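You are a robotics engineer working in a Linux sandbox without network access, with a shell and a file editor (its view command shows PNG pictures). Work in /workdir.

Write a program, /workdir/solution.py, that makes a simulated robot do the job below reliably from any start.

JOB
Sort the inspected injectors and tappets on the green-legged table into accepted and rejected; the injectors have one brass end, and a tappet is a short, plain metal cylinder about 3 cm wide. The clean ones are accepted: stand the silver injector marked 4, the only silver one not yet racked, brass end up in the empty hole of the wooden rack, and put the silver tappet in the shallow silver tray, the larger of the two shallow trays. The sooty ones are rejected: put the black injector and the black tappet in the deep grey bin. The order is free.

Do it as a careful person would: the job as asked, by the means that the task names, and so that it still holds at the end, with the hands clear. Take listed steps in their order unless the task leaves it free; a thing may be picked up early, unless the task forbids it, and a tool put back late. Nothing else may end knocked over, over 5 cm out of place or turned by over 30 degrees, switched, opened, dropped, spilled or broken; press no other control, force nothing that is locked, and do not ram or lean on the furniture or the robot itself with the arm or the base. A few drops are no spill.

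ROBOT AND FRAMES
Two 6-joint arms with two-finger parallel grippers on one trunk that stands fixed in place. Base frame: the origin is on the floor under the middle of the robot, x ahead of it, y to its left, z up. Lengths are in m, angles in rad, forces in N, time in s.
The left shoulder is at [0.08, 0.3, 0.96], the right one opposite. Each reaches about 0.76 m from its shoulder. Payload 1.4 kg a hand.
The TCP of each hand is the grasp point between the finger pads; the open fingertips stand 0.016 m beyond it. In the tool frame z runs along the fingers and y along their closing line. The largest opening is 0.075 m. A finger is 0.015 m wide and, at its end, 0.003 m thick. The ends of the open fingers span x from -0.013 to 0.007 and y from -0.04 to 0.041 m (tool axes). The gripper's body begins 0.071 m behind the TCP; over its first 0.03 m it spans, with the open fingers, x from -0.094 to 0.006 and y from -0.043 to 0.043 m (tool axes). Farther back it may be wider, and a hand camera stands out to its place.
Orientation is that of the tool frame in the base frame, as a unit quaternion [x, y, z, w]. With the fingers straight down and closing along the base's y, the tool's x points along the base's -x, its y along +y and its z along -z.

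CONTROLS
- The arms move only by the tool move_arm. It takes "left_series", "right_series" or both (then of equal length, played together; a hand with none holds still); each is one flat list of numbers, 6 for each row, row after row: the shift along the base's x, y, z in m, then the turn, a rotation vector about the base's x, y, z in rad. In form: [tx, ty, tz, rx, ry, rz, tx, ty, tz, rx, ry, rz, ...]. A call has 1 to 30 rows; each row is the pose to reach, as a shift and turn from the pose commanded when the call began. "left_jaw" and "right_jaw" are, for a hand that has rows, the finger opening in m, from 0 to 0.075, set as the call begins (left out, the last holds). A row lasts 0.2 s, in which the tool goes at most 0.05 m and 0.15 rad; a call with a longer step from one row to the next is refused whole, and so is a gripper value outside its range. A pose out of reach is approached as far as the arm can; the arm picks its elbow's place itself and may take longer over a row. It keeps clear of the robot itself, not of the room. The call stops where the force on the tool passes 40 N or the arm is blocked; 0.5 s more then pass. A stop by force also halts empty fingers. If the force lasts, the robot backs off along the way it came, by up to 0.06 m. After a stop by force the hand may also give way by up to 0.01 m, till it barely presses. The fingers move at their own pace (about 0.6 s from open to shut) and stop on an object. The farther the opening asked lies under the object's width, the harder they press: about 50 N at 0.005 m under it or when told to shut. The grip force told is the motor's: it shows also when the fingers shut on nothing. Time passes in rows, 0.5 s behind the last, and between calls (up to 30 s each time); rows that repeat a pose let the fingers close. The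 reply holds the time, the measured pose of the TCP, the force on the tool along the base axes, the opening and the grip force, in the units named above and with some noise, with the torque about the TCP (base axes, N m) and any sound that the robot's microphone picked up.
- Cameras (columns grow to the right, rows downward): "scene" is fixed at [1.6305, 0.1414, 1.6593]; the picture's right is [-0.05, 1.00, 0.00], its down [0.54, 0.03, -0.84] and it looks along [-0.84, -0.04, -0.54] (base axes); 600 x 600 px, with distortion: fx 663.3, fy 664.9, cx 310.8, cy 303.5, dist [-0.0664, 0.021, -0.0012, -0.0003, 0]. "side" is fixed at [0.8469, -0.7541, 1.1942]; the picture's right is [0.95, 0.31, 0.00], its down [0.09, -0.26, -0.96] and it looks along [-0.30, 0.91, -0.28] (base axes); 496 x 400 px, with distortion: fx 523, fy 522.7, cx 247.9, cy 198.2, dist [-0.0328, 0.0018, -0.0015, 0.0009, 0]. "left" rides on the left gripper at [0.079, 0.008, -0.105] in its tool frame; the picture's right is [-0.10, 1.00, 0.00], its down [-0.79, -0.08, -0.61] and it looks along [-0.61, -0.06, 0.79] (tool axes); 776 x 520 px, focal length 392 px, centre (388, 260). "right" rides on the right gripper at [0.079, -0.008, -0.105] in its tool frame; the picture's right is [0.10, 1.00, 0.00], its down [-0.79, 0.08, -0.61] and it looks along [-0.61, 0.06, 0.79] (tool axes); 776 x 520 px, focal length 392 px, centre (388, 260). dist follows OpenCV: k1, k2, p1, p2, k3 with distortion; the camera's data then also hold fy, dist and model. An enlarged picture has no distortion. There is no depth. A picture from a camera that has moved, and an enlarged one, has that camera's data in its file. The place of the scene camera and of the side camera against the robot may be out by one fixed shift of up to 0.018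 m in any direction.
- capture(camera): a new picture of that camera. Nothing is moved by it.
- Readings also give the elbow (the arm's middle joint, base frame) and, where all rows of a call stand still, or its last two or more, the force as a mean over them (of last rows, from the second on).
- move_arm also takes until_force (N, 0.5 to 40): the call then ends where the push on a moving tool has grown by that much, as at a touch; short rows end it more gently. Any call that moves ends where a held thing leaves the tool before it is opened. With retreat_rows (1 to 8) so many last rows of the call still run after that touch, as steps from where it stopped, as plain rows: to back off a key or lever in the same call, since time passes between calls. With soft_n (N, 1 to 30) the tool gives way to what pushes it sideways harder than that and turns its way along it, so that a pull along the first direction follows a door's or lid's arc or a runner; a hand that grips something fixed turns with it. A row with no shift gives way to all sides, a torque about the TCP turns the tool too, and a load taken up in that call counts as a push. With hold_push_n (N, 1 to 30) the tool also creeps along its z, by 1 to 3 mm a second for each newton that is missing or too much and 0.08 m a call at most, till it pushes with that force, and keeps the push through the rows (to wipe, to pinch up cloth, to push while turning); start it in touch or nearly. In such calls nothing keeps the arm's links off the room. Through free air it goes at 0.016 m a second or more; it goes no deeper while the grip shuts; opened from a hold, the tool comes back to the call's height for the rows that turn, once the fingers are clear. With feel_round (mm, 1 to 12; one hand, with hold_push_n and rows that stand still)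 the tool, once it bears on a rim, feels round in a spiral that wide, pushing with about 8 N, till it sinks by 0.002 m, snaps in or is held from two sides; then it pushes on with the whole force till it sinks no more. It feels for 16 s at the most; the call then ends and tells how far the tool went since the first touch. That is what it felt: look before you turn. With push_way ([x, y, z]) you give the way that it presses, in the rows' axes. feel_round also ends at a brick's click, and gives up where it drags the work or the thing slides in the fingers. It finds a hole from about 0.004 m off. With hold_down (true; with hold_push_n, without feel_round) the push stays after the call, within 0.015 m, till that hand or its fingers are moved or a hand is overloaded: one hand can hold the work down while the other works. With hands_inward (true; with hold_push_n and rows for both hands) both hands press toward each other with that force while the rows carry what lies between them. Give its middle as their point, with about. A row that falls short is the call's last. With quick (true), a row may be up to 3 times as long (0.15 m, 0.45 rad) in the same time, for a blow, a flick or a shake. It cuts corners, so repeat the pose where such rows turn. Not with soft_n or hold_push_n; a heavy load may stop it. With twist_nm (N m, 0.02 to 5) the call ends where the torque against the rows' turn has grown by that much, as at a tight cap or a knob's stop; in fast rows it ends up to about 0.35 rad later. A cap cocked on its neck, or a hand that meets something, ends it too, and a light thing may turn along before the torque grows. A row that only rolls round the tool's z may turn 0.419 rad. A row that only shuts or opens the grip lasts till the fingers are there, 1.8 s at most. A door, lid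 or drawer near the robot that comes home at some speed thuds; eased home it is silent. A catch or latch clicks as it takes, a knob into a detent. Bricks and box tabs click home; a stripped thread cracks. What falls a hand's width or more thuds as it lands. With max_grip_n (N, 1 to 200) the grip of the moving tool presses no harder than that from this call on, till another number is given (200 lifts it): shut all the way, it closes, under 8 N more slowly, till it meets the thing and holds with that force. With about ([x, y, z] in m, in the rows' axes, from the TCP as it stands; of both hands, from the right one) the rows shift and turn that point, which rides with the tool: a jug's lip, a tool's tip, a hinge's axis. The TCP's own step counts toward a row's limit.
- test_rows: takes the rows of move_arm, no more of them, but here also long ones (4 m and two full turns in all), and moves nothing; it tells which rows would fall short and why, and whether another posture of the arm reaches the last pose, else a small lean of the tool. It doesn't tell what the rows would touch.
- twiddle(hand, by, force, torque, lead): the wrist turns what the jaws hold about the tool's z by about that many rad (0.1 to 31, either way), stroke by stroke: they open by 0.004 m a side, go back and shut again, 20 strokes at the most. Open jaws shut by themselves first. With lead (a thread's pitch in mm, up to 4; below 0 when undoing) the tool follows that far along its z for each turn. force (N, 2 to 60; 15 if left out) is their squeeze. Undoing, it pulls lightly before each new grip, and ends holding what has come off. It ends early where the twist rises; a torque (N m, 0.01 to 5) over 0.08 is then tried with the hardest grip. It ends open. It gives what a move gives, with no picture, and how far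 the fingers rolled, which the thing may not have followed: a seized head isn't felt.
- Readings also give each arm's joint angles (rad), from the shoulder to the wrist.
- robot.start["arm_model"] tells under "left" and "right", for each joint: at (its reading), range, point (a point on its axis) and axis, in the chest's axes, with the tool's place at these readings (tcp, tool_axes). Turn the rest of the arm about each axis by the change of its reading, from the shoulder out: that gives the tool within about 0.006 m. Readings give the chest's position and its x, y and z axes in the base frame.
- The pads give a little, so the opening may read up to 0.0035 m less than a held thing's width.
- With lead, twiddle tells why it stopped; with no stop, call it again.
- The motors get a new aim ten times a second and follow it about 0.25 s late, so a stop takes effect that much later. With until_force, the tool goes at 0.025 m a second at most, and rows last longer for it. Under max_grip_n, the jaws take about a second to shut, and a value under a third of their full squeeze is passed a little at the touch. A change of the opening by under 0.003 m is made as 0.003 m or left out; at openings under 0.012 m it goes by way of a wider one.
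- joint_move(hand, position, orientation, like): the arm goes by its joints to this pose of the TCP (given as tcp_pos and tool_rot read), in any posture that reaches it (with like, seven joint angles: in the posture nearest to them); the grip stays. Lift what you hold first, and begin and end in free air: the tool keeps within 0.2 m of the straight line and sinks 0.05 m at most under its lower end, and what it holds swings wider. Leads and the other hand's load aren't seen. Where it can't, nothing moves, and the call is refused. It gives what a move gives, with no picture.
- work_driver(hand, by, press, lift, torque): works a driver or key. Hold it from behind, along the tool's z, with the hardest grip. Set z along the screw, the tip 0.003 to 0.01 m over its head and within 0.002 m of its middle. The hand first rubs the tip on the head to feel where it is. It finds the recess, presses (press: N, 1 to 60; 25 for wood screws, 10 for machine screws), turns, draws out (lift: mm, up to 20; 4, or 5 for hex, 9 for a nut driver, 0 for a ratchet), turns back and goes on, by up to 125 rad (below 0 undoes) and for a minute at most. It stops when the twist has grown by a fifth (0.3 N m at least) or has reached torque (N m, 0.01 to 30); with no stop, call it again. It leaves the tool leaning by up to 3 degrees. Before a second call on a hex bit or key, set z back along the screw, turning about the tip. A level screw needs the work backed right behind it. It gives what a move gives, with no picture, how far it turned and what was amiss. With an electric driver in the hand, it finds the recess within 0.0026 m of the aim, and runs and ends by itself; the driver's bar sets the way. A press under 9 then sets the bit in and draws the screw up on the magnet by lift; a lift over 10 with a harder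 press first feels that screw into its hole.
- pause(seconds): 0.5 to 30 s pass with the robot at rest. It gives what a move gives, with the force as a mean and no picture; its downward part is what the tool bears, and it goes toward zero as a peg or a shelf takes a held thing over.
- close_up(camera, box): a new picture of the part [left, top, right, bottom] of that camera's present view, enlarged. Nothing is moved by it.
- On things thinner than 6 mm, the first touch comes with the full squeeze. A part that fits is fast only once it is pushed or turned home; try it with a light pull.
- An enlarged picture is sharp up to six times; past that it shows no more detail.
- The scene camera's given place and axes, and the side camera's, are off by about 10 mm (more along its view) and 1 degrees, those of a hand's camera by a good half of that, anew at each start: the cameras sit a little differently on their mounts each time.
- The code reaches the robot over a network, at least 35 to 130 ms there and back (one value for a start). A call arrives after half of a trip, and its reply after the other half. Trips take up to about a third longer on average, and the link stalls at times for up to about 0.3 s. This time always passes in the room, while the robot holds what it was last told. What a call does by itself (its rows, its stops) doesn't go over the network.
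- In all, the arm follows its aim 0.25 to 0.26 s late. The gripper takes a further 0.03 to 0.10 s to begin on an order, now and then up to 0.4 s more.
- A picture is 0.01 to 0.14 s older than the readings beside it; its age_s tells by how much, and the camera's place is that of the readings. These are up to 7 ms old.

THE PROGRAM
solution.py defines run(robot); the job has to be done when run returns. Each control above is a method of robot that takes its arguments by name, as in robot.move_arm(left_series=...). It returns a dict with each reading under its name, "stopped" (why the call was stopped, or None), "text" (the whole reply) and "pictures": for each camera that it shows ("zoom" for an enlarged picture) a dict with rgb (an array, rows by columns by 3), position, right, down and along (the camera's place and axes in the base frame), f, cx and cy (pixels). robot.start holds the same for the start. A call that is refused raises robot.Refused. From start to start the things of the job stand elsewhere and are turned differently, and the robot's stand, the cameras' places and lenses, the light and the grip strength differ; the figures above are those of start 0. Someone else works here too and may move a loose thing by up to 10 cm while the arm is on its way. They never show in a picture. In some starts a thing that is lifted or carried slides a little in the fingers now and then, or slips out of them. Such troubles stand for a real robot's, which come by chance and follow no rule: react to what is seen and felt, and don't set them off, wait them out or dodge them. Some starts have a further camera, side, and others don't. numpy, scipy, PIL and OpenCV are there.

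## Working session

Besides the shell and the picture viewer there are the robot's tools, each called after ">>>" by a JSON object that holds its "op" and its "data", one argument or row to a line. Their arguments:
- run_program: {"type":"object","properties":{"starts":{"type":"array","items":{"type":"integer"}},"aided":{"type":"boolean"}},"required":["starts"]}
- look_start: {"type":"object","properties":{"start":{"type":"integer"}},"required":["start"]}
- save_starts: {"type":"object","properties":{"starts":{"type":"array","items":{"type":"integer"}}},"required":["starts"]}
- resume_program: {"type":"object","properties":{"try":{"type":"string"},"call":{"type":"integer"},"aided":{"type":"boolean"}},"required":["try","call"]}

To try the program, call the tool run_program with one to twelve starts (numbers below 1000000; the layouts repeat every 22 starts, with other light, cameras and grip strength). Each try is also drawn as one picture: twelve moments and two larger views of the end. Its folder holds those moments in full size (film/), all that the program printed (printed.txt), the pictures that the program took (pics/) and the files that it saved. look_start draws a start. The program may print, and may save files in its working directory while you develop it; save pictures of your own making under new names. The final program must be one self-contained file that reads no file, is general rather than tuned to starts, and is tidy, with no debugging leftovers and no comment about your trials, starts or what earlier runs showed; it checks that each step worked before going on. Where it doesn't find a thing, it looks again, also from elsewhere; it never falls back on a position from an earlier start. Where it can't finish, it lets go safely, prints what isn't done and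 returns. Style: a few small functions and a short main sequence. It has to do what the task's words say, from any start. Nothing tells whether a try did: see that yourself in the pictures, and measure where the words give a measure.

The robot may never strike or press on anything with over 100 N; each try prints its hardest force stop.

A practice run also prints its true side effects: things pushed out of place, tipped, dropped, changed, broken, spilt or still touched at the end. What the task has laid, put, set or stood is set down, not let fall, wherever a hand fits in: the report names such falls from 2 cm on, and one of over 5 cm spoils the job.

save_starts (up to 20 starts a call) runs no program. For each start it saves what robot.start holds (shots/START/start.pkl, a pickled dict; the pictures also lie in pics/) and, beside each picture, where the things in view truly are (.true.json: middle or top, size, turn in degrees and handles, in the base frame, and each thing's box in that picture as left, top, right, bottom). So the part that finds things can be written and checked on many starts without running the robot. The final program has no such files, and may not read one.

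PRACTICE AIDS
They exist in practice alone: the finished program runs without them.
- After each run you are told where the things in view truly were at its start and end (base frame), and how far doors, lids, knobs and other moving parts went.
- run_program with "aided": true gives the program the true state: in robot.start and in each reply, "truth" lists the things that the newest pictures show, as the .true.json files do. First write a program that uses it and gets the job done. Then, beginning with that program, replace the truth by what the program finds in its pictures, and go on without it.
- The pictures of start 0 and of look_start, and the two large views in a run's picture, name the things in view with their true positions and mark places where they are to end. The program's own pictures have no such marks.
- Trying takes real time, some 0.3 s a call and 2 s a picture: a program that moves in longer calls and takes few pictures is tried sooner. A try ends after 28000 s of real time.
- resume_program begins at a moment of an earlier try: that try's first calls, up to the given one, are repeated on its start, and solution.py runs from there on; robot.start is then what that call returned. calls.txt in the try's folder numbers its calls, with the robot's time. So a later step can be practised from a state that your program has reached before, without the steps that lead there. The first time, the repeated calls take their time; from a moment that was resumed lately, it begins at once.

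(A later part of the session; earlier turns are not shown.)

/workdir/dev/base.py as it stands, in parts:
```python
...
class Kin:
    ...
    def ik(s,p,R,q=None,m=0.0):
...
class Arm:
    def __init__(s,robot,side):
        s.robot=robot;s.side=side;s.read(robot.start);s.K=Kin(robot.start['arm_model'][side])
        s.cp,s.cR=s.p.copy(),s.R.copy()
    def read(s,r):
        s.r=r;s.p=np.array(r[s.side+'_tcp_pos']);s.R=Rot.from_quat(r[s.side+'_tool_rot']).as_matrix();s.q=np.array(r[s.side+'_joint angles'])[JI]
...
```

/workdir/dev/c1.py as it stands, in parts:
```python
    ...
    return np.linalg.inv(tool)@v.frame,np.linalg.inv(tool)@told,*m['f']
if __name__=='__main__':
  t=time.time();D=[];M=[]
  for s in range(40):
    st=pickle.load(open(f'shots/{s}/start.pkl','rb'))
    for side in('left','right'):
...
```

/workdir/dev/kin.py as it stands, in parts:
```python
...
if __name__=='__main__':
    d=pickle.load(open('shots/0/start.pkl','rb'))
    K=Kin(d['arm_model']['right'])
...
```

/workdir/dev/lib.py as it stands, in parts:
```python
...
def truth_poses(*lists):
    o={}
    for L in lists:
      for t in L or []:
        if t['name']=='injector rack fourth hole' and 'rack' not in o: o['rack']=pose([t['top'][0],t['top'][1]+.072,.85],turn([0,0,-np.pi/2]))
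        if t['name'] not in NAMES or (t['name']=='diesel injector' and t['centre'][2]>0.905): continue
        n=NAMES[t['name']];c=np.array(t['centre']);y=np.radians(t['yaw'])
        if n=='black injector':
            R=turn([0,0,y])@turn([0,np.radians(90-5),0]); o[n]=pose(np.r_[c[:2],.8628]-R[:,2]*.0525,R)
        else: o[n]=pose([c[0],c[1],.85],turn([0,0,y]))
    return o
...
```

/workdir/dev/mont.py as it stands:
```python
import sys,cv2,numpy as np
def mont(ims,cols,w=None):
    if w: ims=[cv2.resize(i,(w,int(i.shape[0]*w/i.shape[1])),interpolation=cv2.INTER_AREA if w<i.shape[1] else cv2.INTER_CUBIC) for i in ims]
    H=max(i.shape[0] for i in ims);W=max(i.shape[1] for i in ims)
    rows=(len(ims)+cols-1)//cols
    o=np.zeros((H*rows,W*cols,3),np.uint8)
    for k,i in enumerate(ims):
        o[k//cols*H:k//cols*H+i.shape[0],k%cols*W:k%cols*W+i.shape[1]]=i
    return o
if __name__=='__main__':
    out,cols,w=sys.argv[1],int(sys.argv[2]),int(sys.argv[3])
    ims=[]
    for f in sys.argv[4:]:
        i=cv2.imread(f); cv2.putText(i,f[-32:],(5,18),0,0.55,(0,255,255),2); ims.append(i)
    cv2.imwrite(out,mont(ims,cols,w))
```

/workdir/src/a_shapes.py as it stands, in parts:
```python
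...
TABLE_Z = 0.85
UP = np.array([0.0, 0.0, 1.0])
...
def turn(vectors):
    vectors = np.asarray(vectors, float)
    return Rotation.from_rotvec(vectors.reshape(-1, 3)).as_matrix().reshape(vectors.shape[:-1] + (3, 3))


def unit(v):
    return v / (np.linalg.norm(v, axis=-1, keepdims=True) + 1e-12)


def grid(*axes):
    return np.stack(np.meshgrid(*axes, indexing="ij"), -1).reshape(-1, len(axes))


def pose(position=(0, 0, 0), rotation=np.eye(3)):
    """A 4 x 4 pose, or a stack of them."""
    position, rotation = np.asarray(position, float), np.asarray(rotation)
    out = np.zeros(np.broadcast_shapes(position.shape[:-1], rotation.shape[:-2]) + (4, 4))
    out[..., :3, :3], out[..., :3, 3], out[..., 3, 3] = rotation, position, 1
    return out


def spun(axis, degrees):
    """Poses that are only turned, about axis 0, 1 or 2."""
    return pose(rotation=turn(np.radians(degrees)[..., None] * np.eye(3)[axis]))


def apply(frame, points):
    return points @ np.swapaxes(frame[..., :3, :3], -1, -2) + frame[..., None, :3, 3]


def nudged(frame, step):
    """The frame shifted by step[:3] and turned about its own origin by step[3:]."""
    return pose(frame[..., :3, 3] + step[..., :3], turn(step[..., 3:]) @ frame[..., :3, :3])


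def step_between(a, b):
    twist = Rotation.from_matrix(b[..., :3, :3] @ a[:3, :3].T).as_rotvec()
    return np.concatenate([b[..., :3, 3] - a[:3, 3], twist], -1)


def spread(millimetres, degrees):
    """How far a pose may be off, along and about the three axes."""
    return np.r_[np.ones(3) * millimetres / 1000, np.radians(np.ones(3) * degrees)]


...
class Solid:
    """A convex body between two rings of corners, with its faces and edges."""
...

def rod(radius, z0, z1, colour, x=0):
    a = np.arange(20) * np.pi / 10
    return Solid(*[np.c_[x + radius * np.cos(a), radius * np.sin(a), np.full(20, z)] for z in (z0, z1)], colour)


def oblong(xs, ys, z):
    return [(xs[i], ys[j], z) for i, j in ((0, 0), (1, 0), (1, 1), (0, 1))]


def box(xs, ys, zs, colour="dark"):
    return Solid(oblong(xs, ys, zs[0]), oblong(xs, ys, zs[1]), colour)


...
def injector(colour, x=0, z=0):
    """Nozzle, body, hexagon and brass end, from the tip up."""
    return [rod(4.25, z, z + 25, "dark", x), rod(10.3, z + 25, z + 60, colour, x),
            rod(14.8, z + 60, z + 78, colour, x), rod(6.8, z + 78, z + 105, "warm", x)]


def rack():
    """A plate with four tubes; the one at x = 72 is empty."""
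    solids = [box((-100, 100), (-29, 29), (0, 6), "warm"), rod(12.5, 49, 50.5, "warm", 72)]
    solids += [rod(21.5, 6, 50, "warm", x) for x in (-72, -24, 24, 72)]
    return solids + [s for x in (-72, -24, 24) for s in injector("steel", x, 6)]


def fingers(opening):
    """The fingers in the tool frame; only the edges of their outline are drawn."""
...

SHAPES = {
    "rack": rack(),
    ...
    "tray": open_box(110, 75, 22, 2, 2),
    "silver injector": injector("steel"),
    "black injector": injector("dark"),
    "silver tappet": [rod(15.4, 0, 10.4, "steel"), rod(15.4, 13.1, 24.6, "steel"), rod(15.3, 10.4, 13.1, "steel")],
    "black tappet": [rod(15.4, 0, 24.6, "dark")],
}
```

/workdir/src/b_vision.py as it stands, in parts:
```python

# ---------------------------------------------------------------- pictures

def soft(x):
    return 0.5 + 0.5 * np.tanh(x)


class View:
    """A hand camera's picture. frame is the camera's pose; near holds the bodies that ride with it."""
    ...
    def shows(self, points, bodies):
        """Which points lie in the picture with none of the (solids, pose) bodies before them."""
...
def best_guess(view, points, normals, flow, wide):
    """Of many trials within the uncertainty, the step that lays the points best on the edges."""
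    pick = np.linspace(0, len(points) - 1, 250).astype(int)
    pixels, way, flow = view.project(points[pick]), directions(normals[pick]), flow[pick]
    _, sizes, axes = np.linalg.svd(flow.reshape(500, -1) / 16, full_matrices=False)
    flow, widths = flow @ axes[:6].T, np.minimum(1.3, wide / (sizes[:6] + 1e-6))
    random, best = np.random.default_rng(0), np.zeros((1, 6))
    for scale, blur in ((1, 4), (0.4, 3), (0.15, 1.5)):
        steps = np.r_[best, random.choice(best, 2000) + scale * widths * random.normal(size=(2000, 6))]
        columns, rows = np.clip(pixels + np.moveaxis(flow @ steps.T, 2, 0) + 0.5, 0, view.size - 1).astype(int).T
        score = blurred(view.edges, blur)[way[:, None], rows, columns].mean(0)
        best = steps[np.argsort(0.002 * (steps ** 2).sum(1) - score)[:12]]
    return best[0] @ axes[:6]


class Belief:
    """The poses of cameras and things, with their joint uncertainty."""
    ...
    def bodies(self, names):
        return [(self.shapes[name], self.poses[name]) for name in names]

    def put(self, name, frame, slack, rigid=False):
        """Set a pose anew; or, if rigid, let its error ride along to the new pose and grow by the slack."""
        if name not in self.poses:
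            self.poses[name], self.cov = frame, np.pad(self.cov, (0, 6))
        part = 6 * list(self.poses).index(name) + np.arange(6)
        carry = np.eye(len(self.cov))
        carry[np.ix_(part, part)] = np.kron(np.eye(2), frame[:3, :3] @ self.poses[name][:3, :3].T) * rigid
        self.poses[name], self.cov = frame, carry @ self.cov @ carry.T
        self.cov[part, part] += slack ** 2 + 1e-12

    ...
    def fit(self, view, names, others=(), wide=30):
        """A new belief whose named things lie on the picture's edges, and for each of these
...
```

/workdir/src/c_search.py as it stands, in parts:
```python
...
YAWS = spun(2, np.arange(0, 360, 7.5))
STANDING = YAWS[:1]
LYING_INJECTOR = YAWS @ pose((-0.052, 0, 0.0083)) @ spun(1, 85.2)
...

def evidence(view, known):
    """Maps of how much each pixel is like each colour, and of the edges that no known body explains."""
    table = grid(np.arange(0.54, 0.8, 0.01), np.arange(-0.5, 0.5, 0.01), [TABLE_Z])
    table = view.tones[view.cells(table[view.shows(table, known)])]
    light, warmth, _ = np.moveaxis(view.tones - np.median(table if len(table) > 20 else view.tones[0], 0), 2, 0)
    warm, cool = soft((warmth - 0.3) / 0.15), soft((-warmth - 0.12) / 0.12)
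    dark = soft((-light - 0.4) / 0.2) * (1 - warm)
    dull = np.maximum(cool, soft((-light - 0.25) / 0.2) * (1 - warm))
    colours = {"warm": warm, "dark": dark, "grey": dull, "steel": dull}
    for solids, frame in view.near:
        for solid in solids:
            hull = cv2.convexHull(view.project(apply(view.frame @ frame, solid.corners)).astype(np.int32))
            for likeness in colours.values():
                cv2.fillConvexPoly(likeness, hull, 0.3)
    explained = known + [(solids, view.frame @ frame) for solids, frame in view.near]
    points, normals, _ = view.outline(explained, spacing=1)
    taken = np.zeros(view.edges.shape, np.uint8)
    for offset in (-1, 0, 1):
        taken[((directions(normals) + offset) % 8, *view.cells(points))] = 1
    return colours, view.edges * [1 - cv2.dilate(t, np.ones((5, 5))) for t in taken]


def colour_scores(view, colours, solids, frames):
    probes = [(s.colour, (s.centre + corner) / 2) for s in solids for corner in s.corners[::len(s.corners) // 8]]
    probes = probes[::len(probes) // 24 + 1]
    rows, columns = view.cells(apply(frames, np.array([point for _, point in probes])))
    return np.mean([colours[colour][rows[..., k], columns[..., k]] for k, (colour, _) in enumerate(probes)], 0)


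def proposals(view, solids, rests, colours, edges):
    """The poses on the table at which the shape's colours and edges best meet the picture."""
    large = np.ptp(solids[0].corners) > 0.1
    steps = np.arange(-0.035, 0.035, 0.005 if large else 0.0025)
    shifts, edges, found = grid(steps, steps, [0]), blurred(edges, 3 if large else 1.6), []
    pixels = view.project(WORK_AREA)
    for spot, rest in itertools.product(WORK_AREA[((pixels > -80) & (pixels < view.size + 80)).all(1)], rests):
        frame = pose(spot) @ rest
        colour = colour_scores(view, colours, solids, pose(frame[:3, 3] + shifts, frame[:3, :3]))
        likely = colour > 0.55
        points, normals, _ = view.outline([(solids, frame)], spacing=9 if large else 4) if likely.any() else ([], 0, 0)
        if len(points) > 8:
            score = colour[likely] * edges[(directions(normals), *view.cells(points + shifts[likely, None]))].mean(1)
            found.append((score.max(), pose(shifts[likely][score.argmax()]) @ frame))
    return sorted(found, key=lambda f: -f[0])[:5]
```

View /workdir/out/m.png

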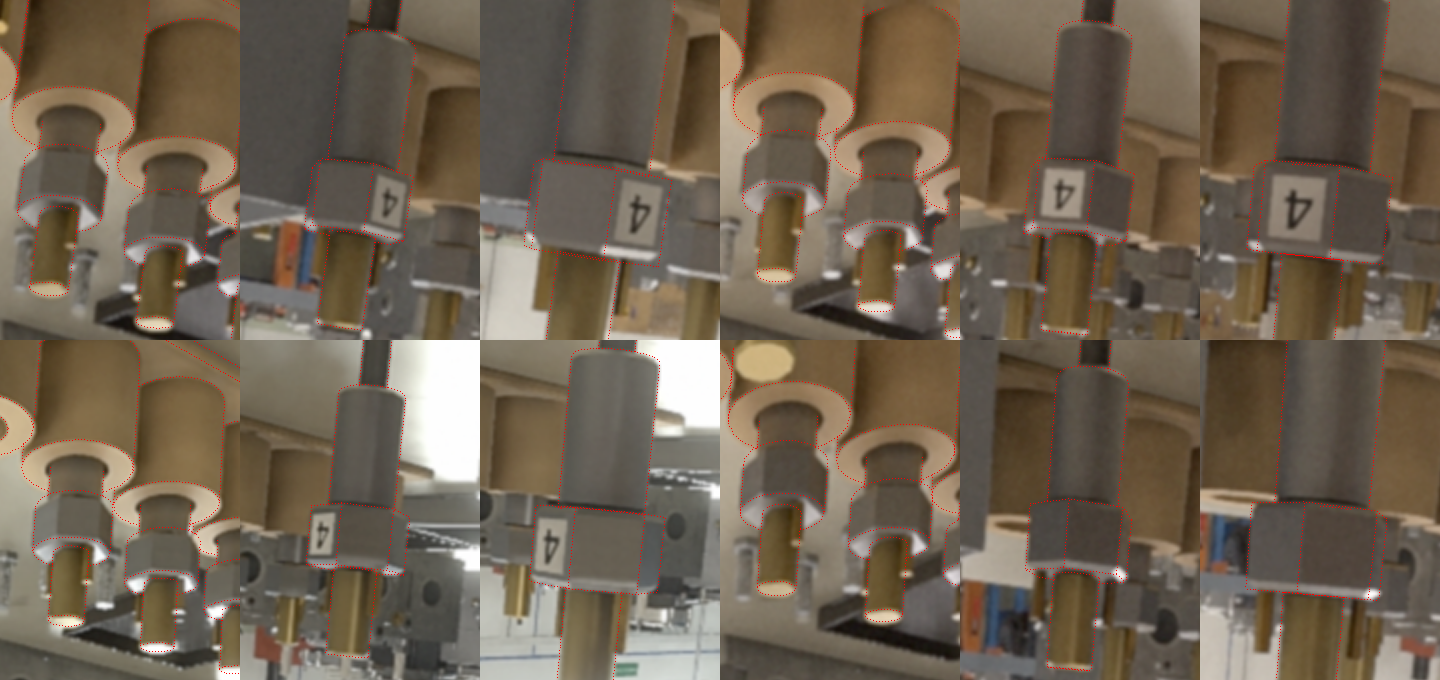

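```bash
cd /workdir; python - <<'E'
s=open('src/a_shapes.py').read()
s=s.replace('''def rod(radius, z0, z1, colour, x=0):
    a = np.arange(20) * np.pi / 10
    return Solid(*[np.c_[x + radius * np.cos(a), radius * np.sin(a), np.full(20, z)] for z in (z0, z1)], colour)
''','''def rod(radius, z0, z1, colour, x=0, sides=20):
    a = np.arange(sides) * 2 * np.pi / sides
    return Solid(*[np.c_[x + radius * np.sin(a), radius * np.cos(a), np.full(sides, z)] for z in (z0, z1)], colour)
''')
s=s.replace('''    """Nozzle, body, hexagon and brass end, from the tip up."""
    return [rod(4.25, z, z + 25, "dark", x), rod(10.3, z + 25, z + 60, colour, x),
            rod(14.8, z + 60, z + 78, colour, x), rod(6.8, z + 78, z + 105, "warm", x)]
''','''    """Nozzle, body, hexagon and brass end, about the middle of the hexagon."""
    return [rod(4.25, z - 69, z - 44, "dark", x), rod(10.3, z - 44, z - 9, colour, x),
            rod(15.6, z - 9, z + 9, colour, x, sides=6), rod(6.8, z + 9, z + 36, "warm", x)]
''').replace('injector("steel", x, 6)','injector("steel", x, 75)')
s=s.replace('''[rod(15.4, 0, 10.4, "steel"), rod(15.4, 13.1, 24.6, "steel"), rod(15.3, 10.4, 13.1, "steel")]''','''[rod(15.4, *zs, "steel") for zs in ((-12.3, -1.9), (-1.9, 0.8), (0.8, 12.3))]''').replace('rod(15.4, 0, 24.6, "dark")','rod(15.4, -12.3, 12.3, "dark")')
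s=s.replace('''def spread(''','''def raised(frame, height):
    return pose(np.multiply.outer(height, UP)) @ frame


def backed(frame, distance):
    return frame @ pose(np.multiply.outer(distance, -UP))


def swing(a, b):
    """The shortest turn that takes direction a to direction b."""
    axis = np.cross(a, b)
    return turn(unit(axis) * np.arctan2(np.linalg.norm(axis), a @ b))


def spread(''')
s=s.replace('''SHAPES = {''','''def edge_dots(solids, gap=0.009):
    edges = np.concatenate([s.edges for s in solids])
    dots = np.concatenate([np.linspace(a, b, int(np.linalg.norm(b - a) / gap) + 2) for a, b in edges])
    return dots[np.unique((dots / 0.004).round(), axis=0, return_index=True)[1]]


def hand_dots(opening):
    """Dots on the gripper's outside in the tool frame: fingers, their roots, palm, motor, camera and its stalk."""
    out = opening * 500 + 22
    roots = Solid(oblong((-42, 8), (-out, out), -45), oblong((-92, 12), (-out, out), -60), "dark")
    return edge_dots(fingers(opening) + [roots, box((-94, 8), (-45, 45), (-100, -71)), rod(32, -190, -100, "dark", -44, 8),
                                         box((71, 95), (-19, 19), (-124, -100)), box((8, 71), (-8, 8), (-110, -100))])


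SHAPES = {''')
open('src/a_shapes.py','w').write(s)
s=open('src/b_vision.py').read()
s=s.replace('''    for scale, blur in ((1, 4), (0.4, 3), (0.15, 1.5)):
''','''    for scale in (1, 0.4, 0.15):
        blur = np.clip(0.6 * scale * (widths * sizes[:6]).max(), 1, 4)
''')
open('src/b_vision.py','w').write(s)
s=open('src/c_search.py').read()
a=s.index('STANDING =');b=s.index('def evidence')
s=s[:a]+'''STANDING_INJECTOR = raised(spun(2, [0, 20, 40]), 0.069)
LYING_INJECTOR = raised(YAWS @ spun(1, 85.2), 0.0141)
TAPPET_RESTS = [raised(YAWS[:1], 0.0123), raised(YAWS[:24:2] @ spun(1, 90), 0.0154)]
RESTS = {  # how a thing is to be expected, and how else it can come to rest
    "rack": [YAWS], "bin": [YAWS[:24]], "tray": [YAWS[:24]],
    "silver injector": [STANDING_INJECTOR, LYING_INJECTOR], "black injector": [LYING_INJECTOR, STANDING_INJECTOR],
    "black tappet": TAPPET_RESTS, "silver tappet": TAPPET_RESTS,
}
WORK_AREA = grid(np.arange(0.48, 0.8, 0.07), np.arange(-0.56, 0.57, 0.07), [TABLE_Z])


'''+s[b:]
s=s.replace("    return sorted(found, key=lambda f: -f[0])[:5]","    return [frame for _, frame in sorted(found, key=lambda f: -f[0])[:6]]")
open('src/c_search.py','w').write(s)
E
cat > src/d_hand.py <<'E'


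# ---------------------------------------------------------------- a hand

def tool_turn(heading, pitch, roll=0):
    """The tool's orientation, from degrees: pitch 0 points the fingers down, 90 along the heading."""
    return spun(2, heading) @ spun(1, -np.asarray(pitch)) @ spun(1, 180) @ spun(2, roll)


def cost_below(value, easy, least):
    """0 for an easy value, growing as it nears the least that will do, and endless below that."""
    return np.where(value > least, 4 * np.clip((easy - value) / (easy - least), 0, 1) ** 2, np.inf)


class Hand:
    """One arm. Its poses are true ones, as its camera shows them; the motors' readings differ a little."""

    def __init__(self, world, side):
        self.world, self.robot, self.side = world, world.robot, side
        self.sign = 1 if side == "left" else -1
        self.base = np.array([0.06, 0.3 * self.sign, 0.96])
        self.held = self.hold = None
        self.reading, self.opening = self.parse(self.robot.start)
        self.mount = self.find_mount(self.robot.start["pictures"][side])
        world.belief.put(side, self.reading @ self.mount, spread(7, 2.5))

    def parse(self, reply):
        rotation = Rotation.from_quat(reply[self.side + "_tool_rot"]).as_matrix()
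        return pose(reply[self.side + "_tcp_pos"], rotation), reply[self.side + "_gripper_width"]

    def find_mount(self, picture):
        """Where the camera really sits on the tool, from how it sees the fingers."""
        view, belief = View(self.side, picture), Belief({"fingers": fingers(self.opening)})
        belief.put(self.side, np.linalg.inv(self.reading) @ view.frame, spread(6, 1))
        belief.put("fingers", pose(), spread(0, 0))
        return belief.fit(view, ["fingers"])[0].poses[self.side]

    @property
    def frame(self):
        return self.world.belief.poses[self.side] @ np.linalg.inv(self.mount)

    def as_read(self, frames):
        return frames @ np.linalg.inv(self.frame) @ self.reading

    def outward(self, frames):
        return unit((frames[..., :3, 3] - self.base) * [1, 1, 0])

    def reach(self, frames):
        """The room that the joints have left at these poses: 1 is ample, below 0 is out of reach."""
        frames = self.as_read(frames)
        wrist = frames @ pose((-0.044, 0, -0.166))
        out, x, z = self.outward(wrist), frames[..., :3, 0], frames[..., :3, 2]
        across = np.cross(UP, out)
        link = unit(z - (z * across).sum(-1, keepdims=True) * across)
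        span = wrist[..., :3, 3] - 0.074 * link - self.base - 0.02 * out
        length = np.linalg.norm(span, axis=-1)
        forearm = np.arctan2(span[..., 2], (span * out).sum(-1)) - np.arccos(np.minimum(length / 0.516, 1))
        bend = forearm - np.arctan2(link[..., 2], (link * out).sum(-1)) - 0.24
        zero = np.cross(across, link)
        roll = np.arctan2((np.cross(zero, x) * z).sum(-1), (zero * x).sum(-1))
        return np.min([(0.512 - length) / 0.025, (1.5 - abs(bend)) / 0.2, (2.0 - abs(roll)) / 0.3,
                       (0.85 - abs((z * across).sum(-1))) / 0.2], 0)

    def leaned(self, frames):
        """The poses with the fingers leant outward just as far as reaching them needs."""
        leans = np.radians(np.arange(0, 50, 1.0))[:, None, None] * np.cross(self.outward(frames), UP)
        options = nudged(frames, np.concatenate([0 * leans, leans], -1))
        return options[np.minimum(self.reach(options), 0).argmax(0), np.arange(len(frames))]

    def path(self, start, goal, speed=0.025):
        """Rows from one pose to another that start and end gently and keep the wrist from winding up."""
        neutral = tool_turn(0, 35)
        ends = step_between(neutral, np.array([start, goal]))
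        steps = step_between(neutral, self.leaned(nudged(neutral, np.linspace(*ends, 30))))
        steps[0] = ends[0]
        way = np.r_[0, np.cumsum(np.linalg.norm(np.diff(steps, axis=0) * [1, 1, 1, 0.3, 0.3, 0.3], axis=1) + 1e-9)]
        when = 0.5 - 0.5 * np.cos(np.linspace(0, np.pi, int(1.6 * way[-1] / speed) + 3)[1:])
        return nudged(neutral, np.stack([np.interp(when * way[-1], way, s) for s in steps.T], 1))

    def send(self, steps, **options):
        """One call of move_arm; the belief follows the new reading."""
        reply = self.robot.move_arm(**{self.side + "_series": np.ravel(steps).tolist()}, **options)
        before, (self.reading, self.opening) = self.reading, self.parse(reply)
        shift, twist = np.linalg.norm(step_between(before, self.reading).reshape(2, 3), axis=1)
        camera = self.reading @ np.linalg.inv(before) @ self.world.belief.poses[self.side]
        drift = spread(0.3 + 15 * shift + 2 * twist, 0.1 + 2 * shift + 0.8 * twist)
        self.world.belief.put(self.side, camera, drift, rigid=True)
        if self.held and self.opening < 0.012:
            self.world.lose(self)
            raise Setback("the part slipped out of the fingers")
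        if reply["stopped"]:
            raise Setback(f"the {self.side} arm was stopped: {reply['stopped']}")

    def go(self, goal, speed=0.025):
        last, rows = self.reading, self.as_read(self.path(self.frame, goal, speed))
        for k in range(0, len(rows), 30):
            self.send(step_between(last, rows[k:k + 30]))
            last = rows[k:k + 30][-1]

    def settle(self, goal, within=0.0015, speed=0.012, tries=4):
        """Go there, and make up for what the soft joints fall short."""
        for _ in range(tries):
            self.go(goal, speed)
            if np.linalg.norm(step_between(self.frame, goal)[:3]) < within:
                break

    def grip(self, opening):
        self.send(np.zeros((5, 6)), **{self.side + "_jaw": float(np.clip(opening, 0, 0.075))})
E
cat > src/e_world.py <<'E'


# ---------------------------------------------------------------- what is where

CONTAINERS = ("rack", "bin", "tray")
TARGETS = {"silver injector": "rack", "black injector": "bin", "black tappet": "bin", "silver tappet": "tray"}


class Setback(Exception):
    """A step did not work out."""


class World:
    """Keeps track of the things with the hands' cameras. A thing is missing until seen, and when it has gone."""

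    def __init__(self, robot):
        self.robot, self.belief, self.missing = robot, Belief(SHAPES), set(SHAPES)
        self.hands = [Hand(self, "right"), Hand(self, "left")]

    def __getitem__(self, name):
        return self.belief.poses[name]

    def things(self):
        """What has a place on the table, sure or not."""
        return [n for n in SHAPES if n in self.belief.poses and n not in [hand.held for hand in self.hands]]

    def let_go(self, hand):
        self.belief.put(hand.held, hand.frame @ hand.hold, spread(4, 8))
        hand.held = None

    def lose(self, hand):
        self.missing.add(hand.held)
        self.let_go(hand)

    def look(self, hand, wide=False):
        """Take a picture, correct the belief by it and search it for what is missing. Returns what it shows."""
        view = View(hand.side, self.robot.capture(camera=hand.side)["pictures"][hand.side])
        unmount = np.linalg.inv(hand.mount)
        view.near = [(fingers(hand.opening), unmount)]
        if hand.held:
            self.check_hold(view, hand)
            view.near.append((SHAPES[hand.held], unmount @ hand.hold))
        view.frame = self[hand.side]
        seen = self.track(view) if self.things() else set()
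        for name in RESTS:
            if name in self.missing and (name in CONTAINERS or self.missing.isdisjoint(CONTAINERS)):
                seen |= self.search(view, name, np.concatenate(RESTS[name][:1 + wide]))
        return seen

    def check_hold(self, view, hand):
        """Measure how the held part sits between the pads."""
        belief = Belief(SHAPES)
        belief.put(hand.side, hand.mount, spread(0, 0))
        belief.put(hand.held, hand.hold, spread((2.5, 0.7, 2.5), (2, 4, 2)))
        belief, scores = belief.fit(view, [hand.held])
        if scores[hand.held][0] > 0.25:
            hand.hold = belief.poses[hand.held]

    def track(self, view):
        names = self.things()
        for name in names:
            self.belief.put(name, self[name], spread((0.3, 0.3, 0.05), (0.02, 0.02, 0.2 if name in CONTAINERS else 2)), True)
        belief, scores = self.belief.fit(view, names)
        gone = {n for n in names if scores[n][0] < 0.25 and scores[n][1] > (150 if n in CONTAINERS else 25)}
        seen = {n for n in names if scores[n][0] > 0.35 and scores[n][1] > 20}
        if gone:
            rest = [n for n in names if n not in gone]
            belief = self.belief.fit(view, rest)[0] if rest else self.belief
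        self.belief, self.missing = belief, (self.missing | gone) - seen
        return seen

    def search(self, view, name, rests):
        view.frame = self[view.camera]
        others = [n for n in self.things() if n not in self.missing]
        known, solids = self.belief.bodies(others), SHAPES[name]
        colours, edges = evidence(view, known)
        best, best_score = None, 0.42
        for frame in proposals(view, solids, rests, colours, edges):
            belief = copy.copy(self.belief)
            belief.put(name, frame, spread((15, 15, 0.5), (0.3, 0.3, 10)))
            belief, scores = belief.fit(view, [name], known, 6 if name in CONTAINERS else 2)
            frame = belief.poses[name]
            dots = apply(frame, edge_dots(solids))
            score = scores[name][0] * np.sqrt(view.shows(dots, known).mean())
            score *= soft((colour_scores(view, colours, solids, frame) - 0.35) / 0.1)
            if score > best_score and self.distance(dots, others).min() > (-0.02 if name in CONTAINERS else -0.004):
                best, best_score = belief, score
        if best is None:
            return set()
        self.belief = best
        self.missing.remove(name)
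        return {name}

    def distance(self, points, names):
        """How far each point is from the named things, up to 3 cm; floors of bin and tray count as table."""
        flat = points.reshape(-1, 3)
        out = np.full(len(flat), 0.03)
        low = np.flatnonzero(flat[:, 2] < TABLE_Z + 0.14)
        for name in names:
            local = apply(np.linalg.inv(self[name]), flat[low])
            corners = np.concatenate([s.corners for s in SHAPES[name]])
            near = ((local > corners.min(0) - 0.03) & (local < corners.max(0) + 0.03)).all(1)
            for solid in SHAPES[name][name in ("bin", "tray"):]:
                gaps = (local[near] @ solid.normals.T - solid.offsets).max(1)
                out[low[near]] = np.minimum(out[low[near]], gaps)
        return out.reshape(points.shape[:-1])
E
python - <<'E'
s=open('/workdir/src/b_vision.py').read()
s=s.replace('''        if name not in self.poses:
            self.poses[name], self.cov = frame, np.pad(self.cov, (0, 6))
''','''        if name not in self.poses:
            self.poses, self.cov = {**self.poses, name: frame}, np.pad(self.cov, (0, 6))
''').replace('''        self.poses[name], self.cov = frame, carry @ self.cov @ carry.T
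''','''        self.poses, self.cov = {**self.poses, name: frame}, carry @ self.cov @ carry.T
''')
open('/workdir/src/b_vision.py','w').write(s)
s=open('/workdir/dev/lib.py').read()
s=s.replace('''R=turn([0,0,y])@turn([0,np.radians(90-5),0]); o[n]=pose(np.r_[c[:2],.8628]-R[:,2]*.0525,R)
        else: o[n]=pose([c[0],c[1],.85],turn([0,0,y]))''','''R=turn([0,0,y])@turn([0,np.radians(85.2),0]); o[n]=pose(np.r_[c[:2],.8627]+R[:,2]*.0165,R)
        elif n=='silver injector': o[n]=pose([c[0],c[1],.919],turn([0,0,y+np.pi/2]))
        else: o[n]=pose([c[0],c[1],.85+.0123*('tappet' in n)],turn([0,0,y]))''')
open('/workdir/dev/lib.py','w').write(s)
E
cat > dev/r1.py <<'E'
from lib import *
from base import Kin
class Fake:
    def __init__(s,st): s.start=st
st=pickle.load(open('shots/0/start.pkl','rb')); W=World(Fake(st))
rng=np.random.default_rng(0)
for h in W.hands:
    K=Kin(st['arm_model'][h.side]); res=[]
    for i in range(300):
        F=pose([rng.uniform(.4,.75),h.sign*rng.uniform(-.1,.45),rng.uniform(.86,1.1)],tool_turn(rng.uniform(-50,50),rng.uniform(0,75),rng.uniform(-130,130))[:3,:3])
        m=h.reach(F); q=K.ik(F[:3,3],F[:3,:3]); res.append((m,q is not None))
    res=np.array(res,float); print(h.side,[(lo,int(((res[:,0]>lo)&(res[:,0]<=hi)).sum()),res[(res[:,0]>lo)&(res[:,0]<=hi),1].mean().round(2)) for lo,hi in((-99,-1),(-1,-.3),(-.3,0),(0,.3),(.3,1),(1,9))])
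print(len(hand_dots(.05)),len(edge_dots(SHAPES['black injector'])))
E
python dev/r1.py
```

```text
right [(-99, 116, np.float64(0.0)), (-1, 26, np.float64(0.0)), (-0.3, 12, np.float64(0.67)), (0, 21, np.float64(1.0)), (0.3, 48, np.float64(1.0)), (1, 77, np.float64(1.0))]
left [(-99, 139, np.float64(0.0)), (-1, 21, np.float64(0.1)), (-0.3, 15, np.float64(0.73)), (0, 8, np.float64(1.0)), (0.3, 36, np.float64(1.0)), (1, 81, np.float64(1.0))]
526 226
```

```bash
cd /workdir; cat > src/f_plan.py <<'E'


# ---------------------------------------------------------------- planning

WIDE = {"silver injector": 0.062, "black injector": 0.05, "black tappet": 0.054, "silver tappet": 0.054}
LOOSE = 0.04


def clearance(world, frames, opening, ignore=None, load=np.zeros((0, 3))):
    """The least gap between the hand, with its load, and anything else; the fingertips may near the table."""
    dots = hand_dots(opening)
    points = apply(frames, np.r_[dots, load])
    gaps = world.distance(points, [n for n in world.things() if n != ignore])
    heights = points[..., :len(dots), 2][..., dots[:, 2] < -0.025] - TABLE_Z
    return np.minimum(gaps.min(-1), heights.min(-1))


def lowest(frames, dots):
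    return apply(frames, dots)[..., 2].min(-1)


def corners(solids):
    return np.concatenate([s.corners for s in solids])


def shortlist(cost, count):
    order = np.argsort(cost)[:count]
    return order[np.isfinite(cost[order])]


def seats(world, hand, hold):
    """Tool poses that stand the held injector in the rack's empty hole, and their cost."""
    heading, lean = grid(np.arange(0, 360, 2), [0, 1.5, 3]).T
    frames = world["rack"] @ pose((0.072, 0, 0.075)) @ spun(2, heading) @ np.linalg.inv(hold)
    frames = nudged(frames, np.radians(lean)[:, None] * np.c_[np.zeros((len(lean), 3)), np.cross(hand.outward(frames), UP)])
    return frames, (lean / 1.5) ** 2 + cost_below(hand.reach(raised(frames, 0.05)), 1, 0)


def rests_in(world, hand, name, hold):
    """Tool poses that set the held part on the floor of its bin or tray, and their cost."""
    container, size = world[TARGETS[name]], SHAPES[TARGETS[name]][0].corners.max(0)
    spots = grid(np.linspace(-0.66, 0.66, 7), np.linspace(-0.66, 0.66, 7), [1])
    heading = np.degrees(np.arctan2(*hand.outward(container)[1::-1]))
    turns = tool_turn(*grid(heading + np.array([-20, 0, 20]), np.arange(20, 70, 5), np.arange(-105, 106, 15)).T)
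    parts = turns @ hold
    height = np.maximum(-lowest(parts, corners(SHAPES[name])), 0.001 - lowest(turns, corners(fingers(LOOSE))))
    fall = height + parts[:, 2, 3] - 0.013
    tilt = np.minimum(np.arcsin(abs(parts[:, 2, 2])), np.arccos(abs(parts[:, 2, 2])) if "tappet" in name else 9)
    cost = cost_below(0.016 - fall, 0.015, 0) + (tilt / 0.2) ** 2
    keep = shortlist(cost, 80)
    frames = pose(apply(container, spots * size)[:, None] + height[keep, None] * UP) @ turns[keep]
    return frames.reshape(-1, 4, 4), (cost[keep] + (spots[:, None, :2] ** 2).sum(2)).ravel()


def plan_place(world, hand, name, hold, count=400):
    """The cost and tool pose of the best way to put the part, held thus, where it belongs."""
    racked = TARGETS[name] == "rack"
    frames, cost = seats(world, hand, hold) if racked else rests_in(world, hand, name, hold)
    cost = cost + cost_below(np.minimum(hand.reach(frames), hand.reach(raised(frames, 0.03))), 1, 0)
    keep = np.flatnonzero(cost < cost.min() + 4)
    if not len(keep):
        return np.inf, None
    keep = np.random.default_rng(0).permutation(keep)[:count]
    load = np.zeros((0, 3)) if racked else apply(hold, edge_dots(SHAPES[name])[::3])
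    gaps = np.min([clearance(world, raised(frames[keep], h), LOOSE, name, load) for h in (0, 0.02, 0.04)], 0)
    cost = cost[keep] + cost_below(gaps, 0.02, 0.002)
    return cost.min(), frames[keep[cost.argmin()]]


def plan_pick(world, hand, name):
    """The cost and tool pose of the best grip across the part's axis that also lets it be put away."""
    spin, slant = grid(np.arange(0, 360, 6), np.arange(0, 360, 4)).T
    frames = world[name] @ spun(2, spin) @ spun(1, slant)
    closing = frames[:, :3, 1]
    away = unit(UP - closing * closing[:, 2:])
    ground = lowest(world[name], corners(SHAPES[name]))
    lift = np.maximum(ground + 0.002 - lowest(frames, corners(fingers(WIDE[name]))), 0) / np.maximum(away[:, 2], 0.1)
    frames = pose(away * lift[:, None]) @ frames
    cost = cost_below(0.012 - lift, 0.006, 0) + cost_below(hand.reach(frames), 1, 0) + (closing[:, 2] / 0.2) ** 2
    keep = shortlist(np.where(frames[:, 2, 2] < -0.2, cost, np.inf), 400)
    if not len(keep):
        return np.inf, None
    frames, slant = frames[keep], slant[keep]
    ways = [frames, backed(frames, 0.025), backed(frames, 0.05), raised(frames, 0.03)]
    cost = cost[keep] + cost_below(np.min([clearance(world, w, WIDE[name], name) for w in ways], 0), 0.02, 0.002)
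    best, tried = (np.inf, None), set()
    for k in shortlist(cost, 400):
        if cost[k] < best[0] - 0.2 and slant[k] not in tried:
            tried.add(slant[k])
            total = cost[k] + plan_place(world, hand, name, np.linalg.inv(frames[k]) @ world[name], 120)[0]
            best = (total, frames[k]) if total < best[0] else best
    return best
E
cat > dev/p1.py <<'E'
from lib import *
class Fake:
    def __init__(s,st): s.start=st
def alltruth(s):
    L=[]
    for f in glob.glob(f'shots/{s}/pics/*.true.json'):
        d=json.load(open(f)); L.append([v for v in d.values() if isinstance(v,list)][-1] if isinstance(d,dict) else d)
    return truth_poses(*L)
def ypr(F):
    z=F[:3,2]; h=np.degrees(np.arctan2(z[1],z[0])); p=np.degrees(np.arccos(-z[2])); R=np.linalg.inv(tool_turn(h,p))@F
    return '(%4d %2d %4d)'%(h,p,np.degrees(np.arctan2(R[1,0],R[0,0])))
def world_of(s):
    W=World(Fake(pickle.load(open(f'shots/{s}/start.pkl','rb'))))
    for n,F in alltruth(s).items(): W.belief.put(n,F,spread(1,1))
    return W
if __name__=='__main__':
  for s in map(int,sys.argv[1:]):
    W=world_of(s); out='%2d'%s; t=time.time()
    for n in TARGETS:
        for h in W.hands:
            c,g=plan_pick(W,h,n)
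            if np.isfinite(c) and (c<8 or h.side=='right'):
                c2,p=plan_place(W,h,n,np.linalg.inv(g)@W[n]); out+=' |%s%s%s %.1f %.1f%s%s'%(n[0],n.split()[1][0],h.side[0].upper(),c,c2,ypr(g).replace(' ',',').replace(',,',',').replace(',,',','),ypr(p).replace(' ',',').replace(',,',',').replace(',,',',') if n[0]=='b' else '')
    print(out,'%.0fs'%(time.time()-t),flush=True)
E
python -c "
import json,glob
d=json.load(open(glob.glob('shots/0/pics/*scene*.true.json')[0]));print({k:type(v) for k,v in d.items()})"; python dev/p1.py 0 1 4 6 11 17 18 19
```

```text
{'time_s': <class 'float'>, 'things': <class 'list'>}
 0 |siR 3.4 3.3(,-2,68,0) |siL 4.5 3.2(,-74,72,0) |btR 8.2 7.6(,45,39,0)(,12,50,0) |stL 0.7 0.2(,45,43,0) 4s
 1 |siR 2.6 2.6(,-7,68,0) |biR 7.2 5.7(,-27,33,0)(,8,50,0) |btR 5.4 5.4(,-12,44,0)(,8,50,0) |stL 1.0 1.0(,-62,44,0) 7s
 4 |siR 3.4 3.3(,-2,68,0) |siL 4.5 3.2(,-26,72,0) |biR 9.2 6.9(,72,51,-7)(,12,50,0) |btR 7.6 7.6(,6,40,0)(,12,50,0) |stL 2.5 0.1(,20,43,0) 6s
 6 |siR 5.4 4.1(,-2,72,0) |siL 2.5 2.4(,-8,68,0) |stL 0.7 0.7(,-48,43,0) 3s
11 |siR 5.5 4.1(,24,72,0) |siL 2.5 2.4(,-47,68,0) |stL 0.6 0.1(,-50,43,0) 6s
17 |siR 2.7 2.7(,-10,64,0) |biR 10.6 5.0(,72,51,-15)(,8,50,15) |btR 5.4 5.4(,-34,43,0)(,8,50,0) |stL 0.1 0.1(,-8,44,0) 6s
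18 |siR 2.6 2.6(,9,68,0) |biR 8.2 4.7(,21,51,15)(,8,55,0) |btR 5.4 5.4(,44,43,0)(,8,50,0) |stL 1.1 1.1(,56,39,0) 6s
19 |siR 6.7 5.3(,0,72,0) |stL 5.0 5.0(,2,43,0) 3s/workdir/src/f_plan.py:48: RuntimeWarning: invalid value encountered in arcsin
  tilt = np.minimum(np.arcsin(abs(parts[:, 2, 2])), np.arccos(abs(parts[:, 2, 2])) if "tappet" in name else 9)
/workdir/src/f_plan.py:48: RuntimeWarning: invalid value encountered in arccos
  tilt = np.minimum(np.arcsin(abs(parts[:, 2, 2])), np.arccos(abs(parts[:, 2, 2])) if "tappet" in name else 9)
```

```bash
cd /workdir; python - <<'E'
s=open('src/f_plan.py').read()
s=s.replace('''    tilt = np.minimum(np.arcsin(abs(parts[:, 2, 2])), np.arccos(abs(parts[:, 2, 2])) if "tappet" in name else 9)
''','''    tilt = np.arctan2(abs(parts[:, 2, 2]), np.hypot(parts[:, 0, 2], parts[:, 1, 2]))
    if "tappet" in name:
        tilt = np.minimum(tilt + 0.2, np.pi / 2 - tilt)
''')
open('src/f_plan.py','w').write(s)
E
cat > dev/p2.py <<'E'
from p1 import *
for s in (0,6,19):
  W=world_of(s);h=W.hands[0];c=W['bin'][:3,3]
  print('start',s,c*1000)
  for roll in (0,45,90,-45,-90):
    best=[]
    G=grid(np.arange(-.06,.03,.01),np.arange(-.075,.08,.015),np.arange(-20,41,10),np.arange(30,70,4))
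    F=pose(np.c_[G[:,0]+c[0],G[:,1]+c[1],np.full(len(G),.876)])@tool_turn(G[:,2],G[:,3],roll)
    r=np.minimum(h.reach(F),h.reach(raised(F,.03))); k=np.flatnonzero((r>0.3)&(r<1.6))
    g=np.min([clearance(W,raised(F[k],z),.04) for z in(0,.02,.04)],0); j=k[g.argmax()]
    P=apply(F[j],hand_dots(.04)); d=W.distance(P,['bin'])
    print(roll,'gap %.0f'%(g.max()*1000),G[j]*[1000,1000,1,1],'reach %.1f'%r[j],hand_dots(.04)[d.argmin()]*1000,'%.0f'%(d.min()*1000))
E
python dev/p2.py
```

```text
start 0 [ 715. -150.  850.]
0 gap 3 [  0. -45.   0.  54.] reach 0.8 [  8.  -45.  -85.5] 3
45 gap 1 [-10.   0.  20.  54.] reach 1.0 [  8.  -45.  -78.2] 1
90 gap 1 [ 0.  0.  0. 42.] reach 0.4 [-94. -45. -71.] 1
-45 gap 1 [ 10. -60.   0.  54.] reach 0.6 [  15.9    8.  -100. ] 1
-90 gap 1 [  0. -75.   0.  42.] reach 0.3 [-94.  45. -71.] 1
start 6 [ 715. -100.  850.]
0 gap 3 [  0. -45.   0.  54.] reach 0.3 [  8.  -45.  -85.5] 3
45 gap 1 [-10.   0.  20.  54.] reach 0.7 [  8.  -45.  -78.2] 1
90 gap 1 [  0. -45.   0.  42.] reach 0.4 [-51.5 -45.  -71. ] 1
-45 gap 1 [  0. -45.  30.  54.] reach 1.0 [  8.   36.8 -71. ] 1
-90 gap 1 [  0. -15.  40.  50.] reach 0.4 [-26.  45. -71.] 1
start 19 [ 765. -200.  850.]
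0 gap 1 [-40.   0.   0.  54.] reach 0.4 [  7.6 -40.3 -45. ] 1
45 gap 1 [-30.   0.  30.  62.] reach 0.4 [ 10.   42.  -52.5] 1
90 gap 0 [10. 45.  0. 62.] reach 0.6 [ -94.    -4.1 -100. ] 0
-45 gap 0 [-20. -45.  30.  58.] reach 0.8 [-41.4  33.5 -45. ] 0
-90 gap 0 [ 10. -75.   0.  62.] reach 0.8 [ -94.     4.1 -100. ] 0
```

```bash
cd /workdir; ls runs | head -40; ls runs/*/pics | grep -c zoom; ls runs/*/pics/*zoom*.png | head -20
```

```text
003_start7
004_start14
005_start14
006_start1
006_start11
006_start17
006_start19
006_start3
006_start6
32
runs/003_start7/pics/001_zoom.png
runs/003_start7/pics/002_zoom.png
runs/003_start7/pics/003_zoom.png
runs/003_start7/pics/004_zoom.png
runs/003_start7/pics/005_zoom.png
runs/003_start7/pics/006_zoom.png
runs/003_start7/pics/007_zoom.png
runs/003_start7/pics/008_zoom.png
runs/003_start7/pics/009_zoom.png
runs/003_start7/pics/010_zoom.png
runs/004_start14/pics/033_zoom.png
runs/004_start14/pics/034_zoom.png
runs/005_start14/pics/005_zoom.png
runs/005_start14/pics/008_zoom.png
runs/005_start14/pics/013_zoom.png
runs/005_start14/pics/016_zoom.png
```

```bash
cd /workdir; python dev/mont.py out/m.png 4 300 runs/003_start7/pics/00[1-8]_zoom.png runs/005_start14/pics/*_zoom.png
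```

```text
(no output)
```

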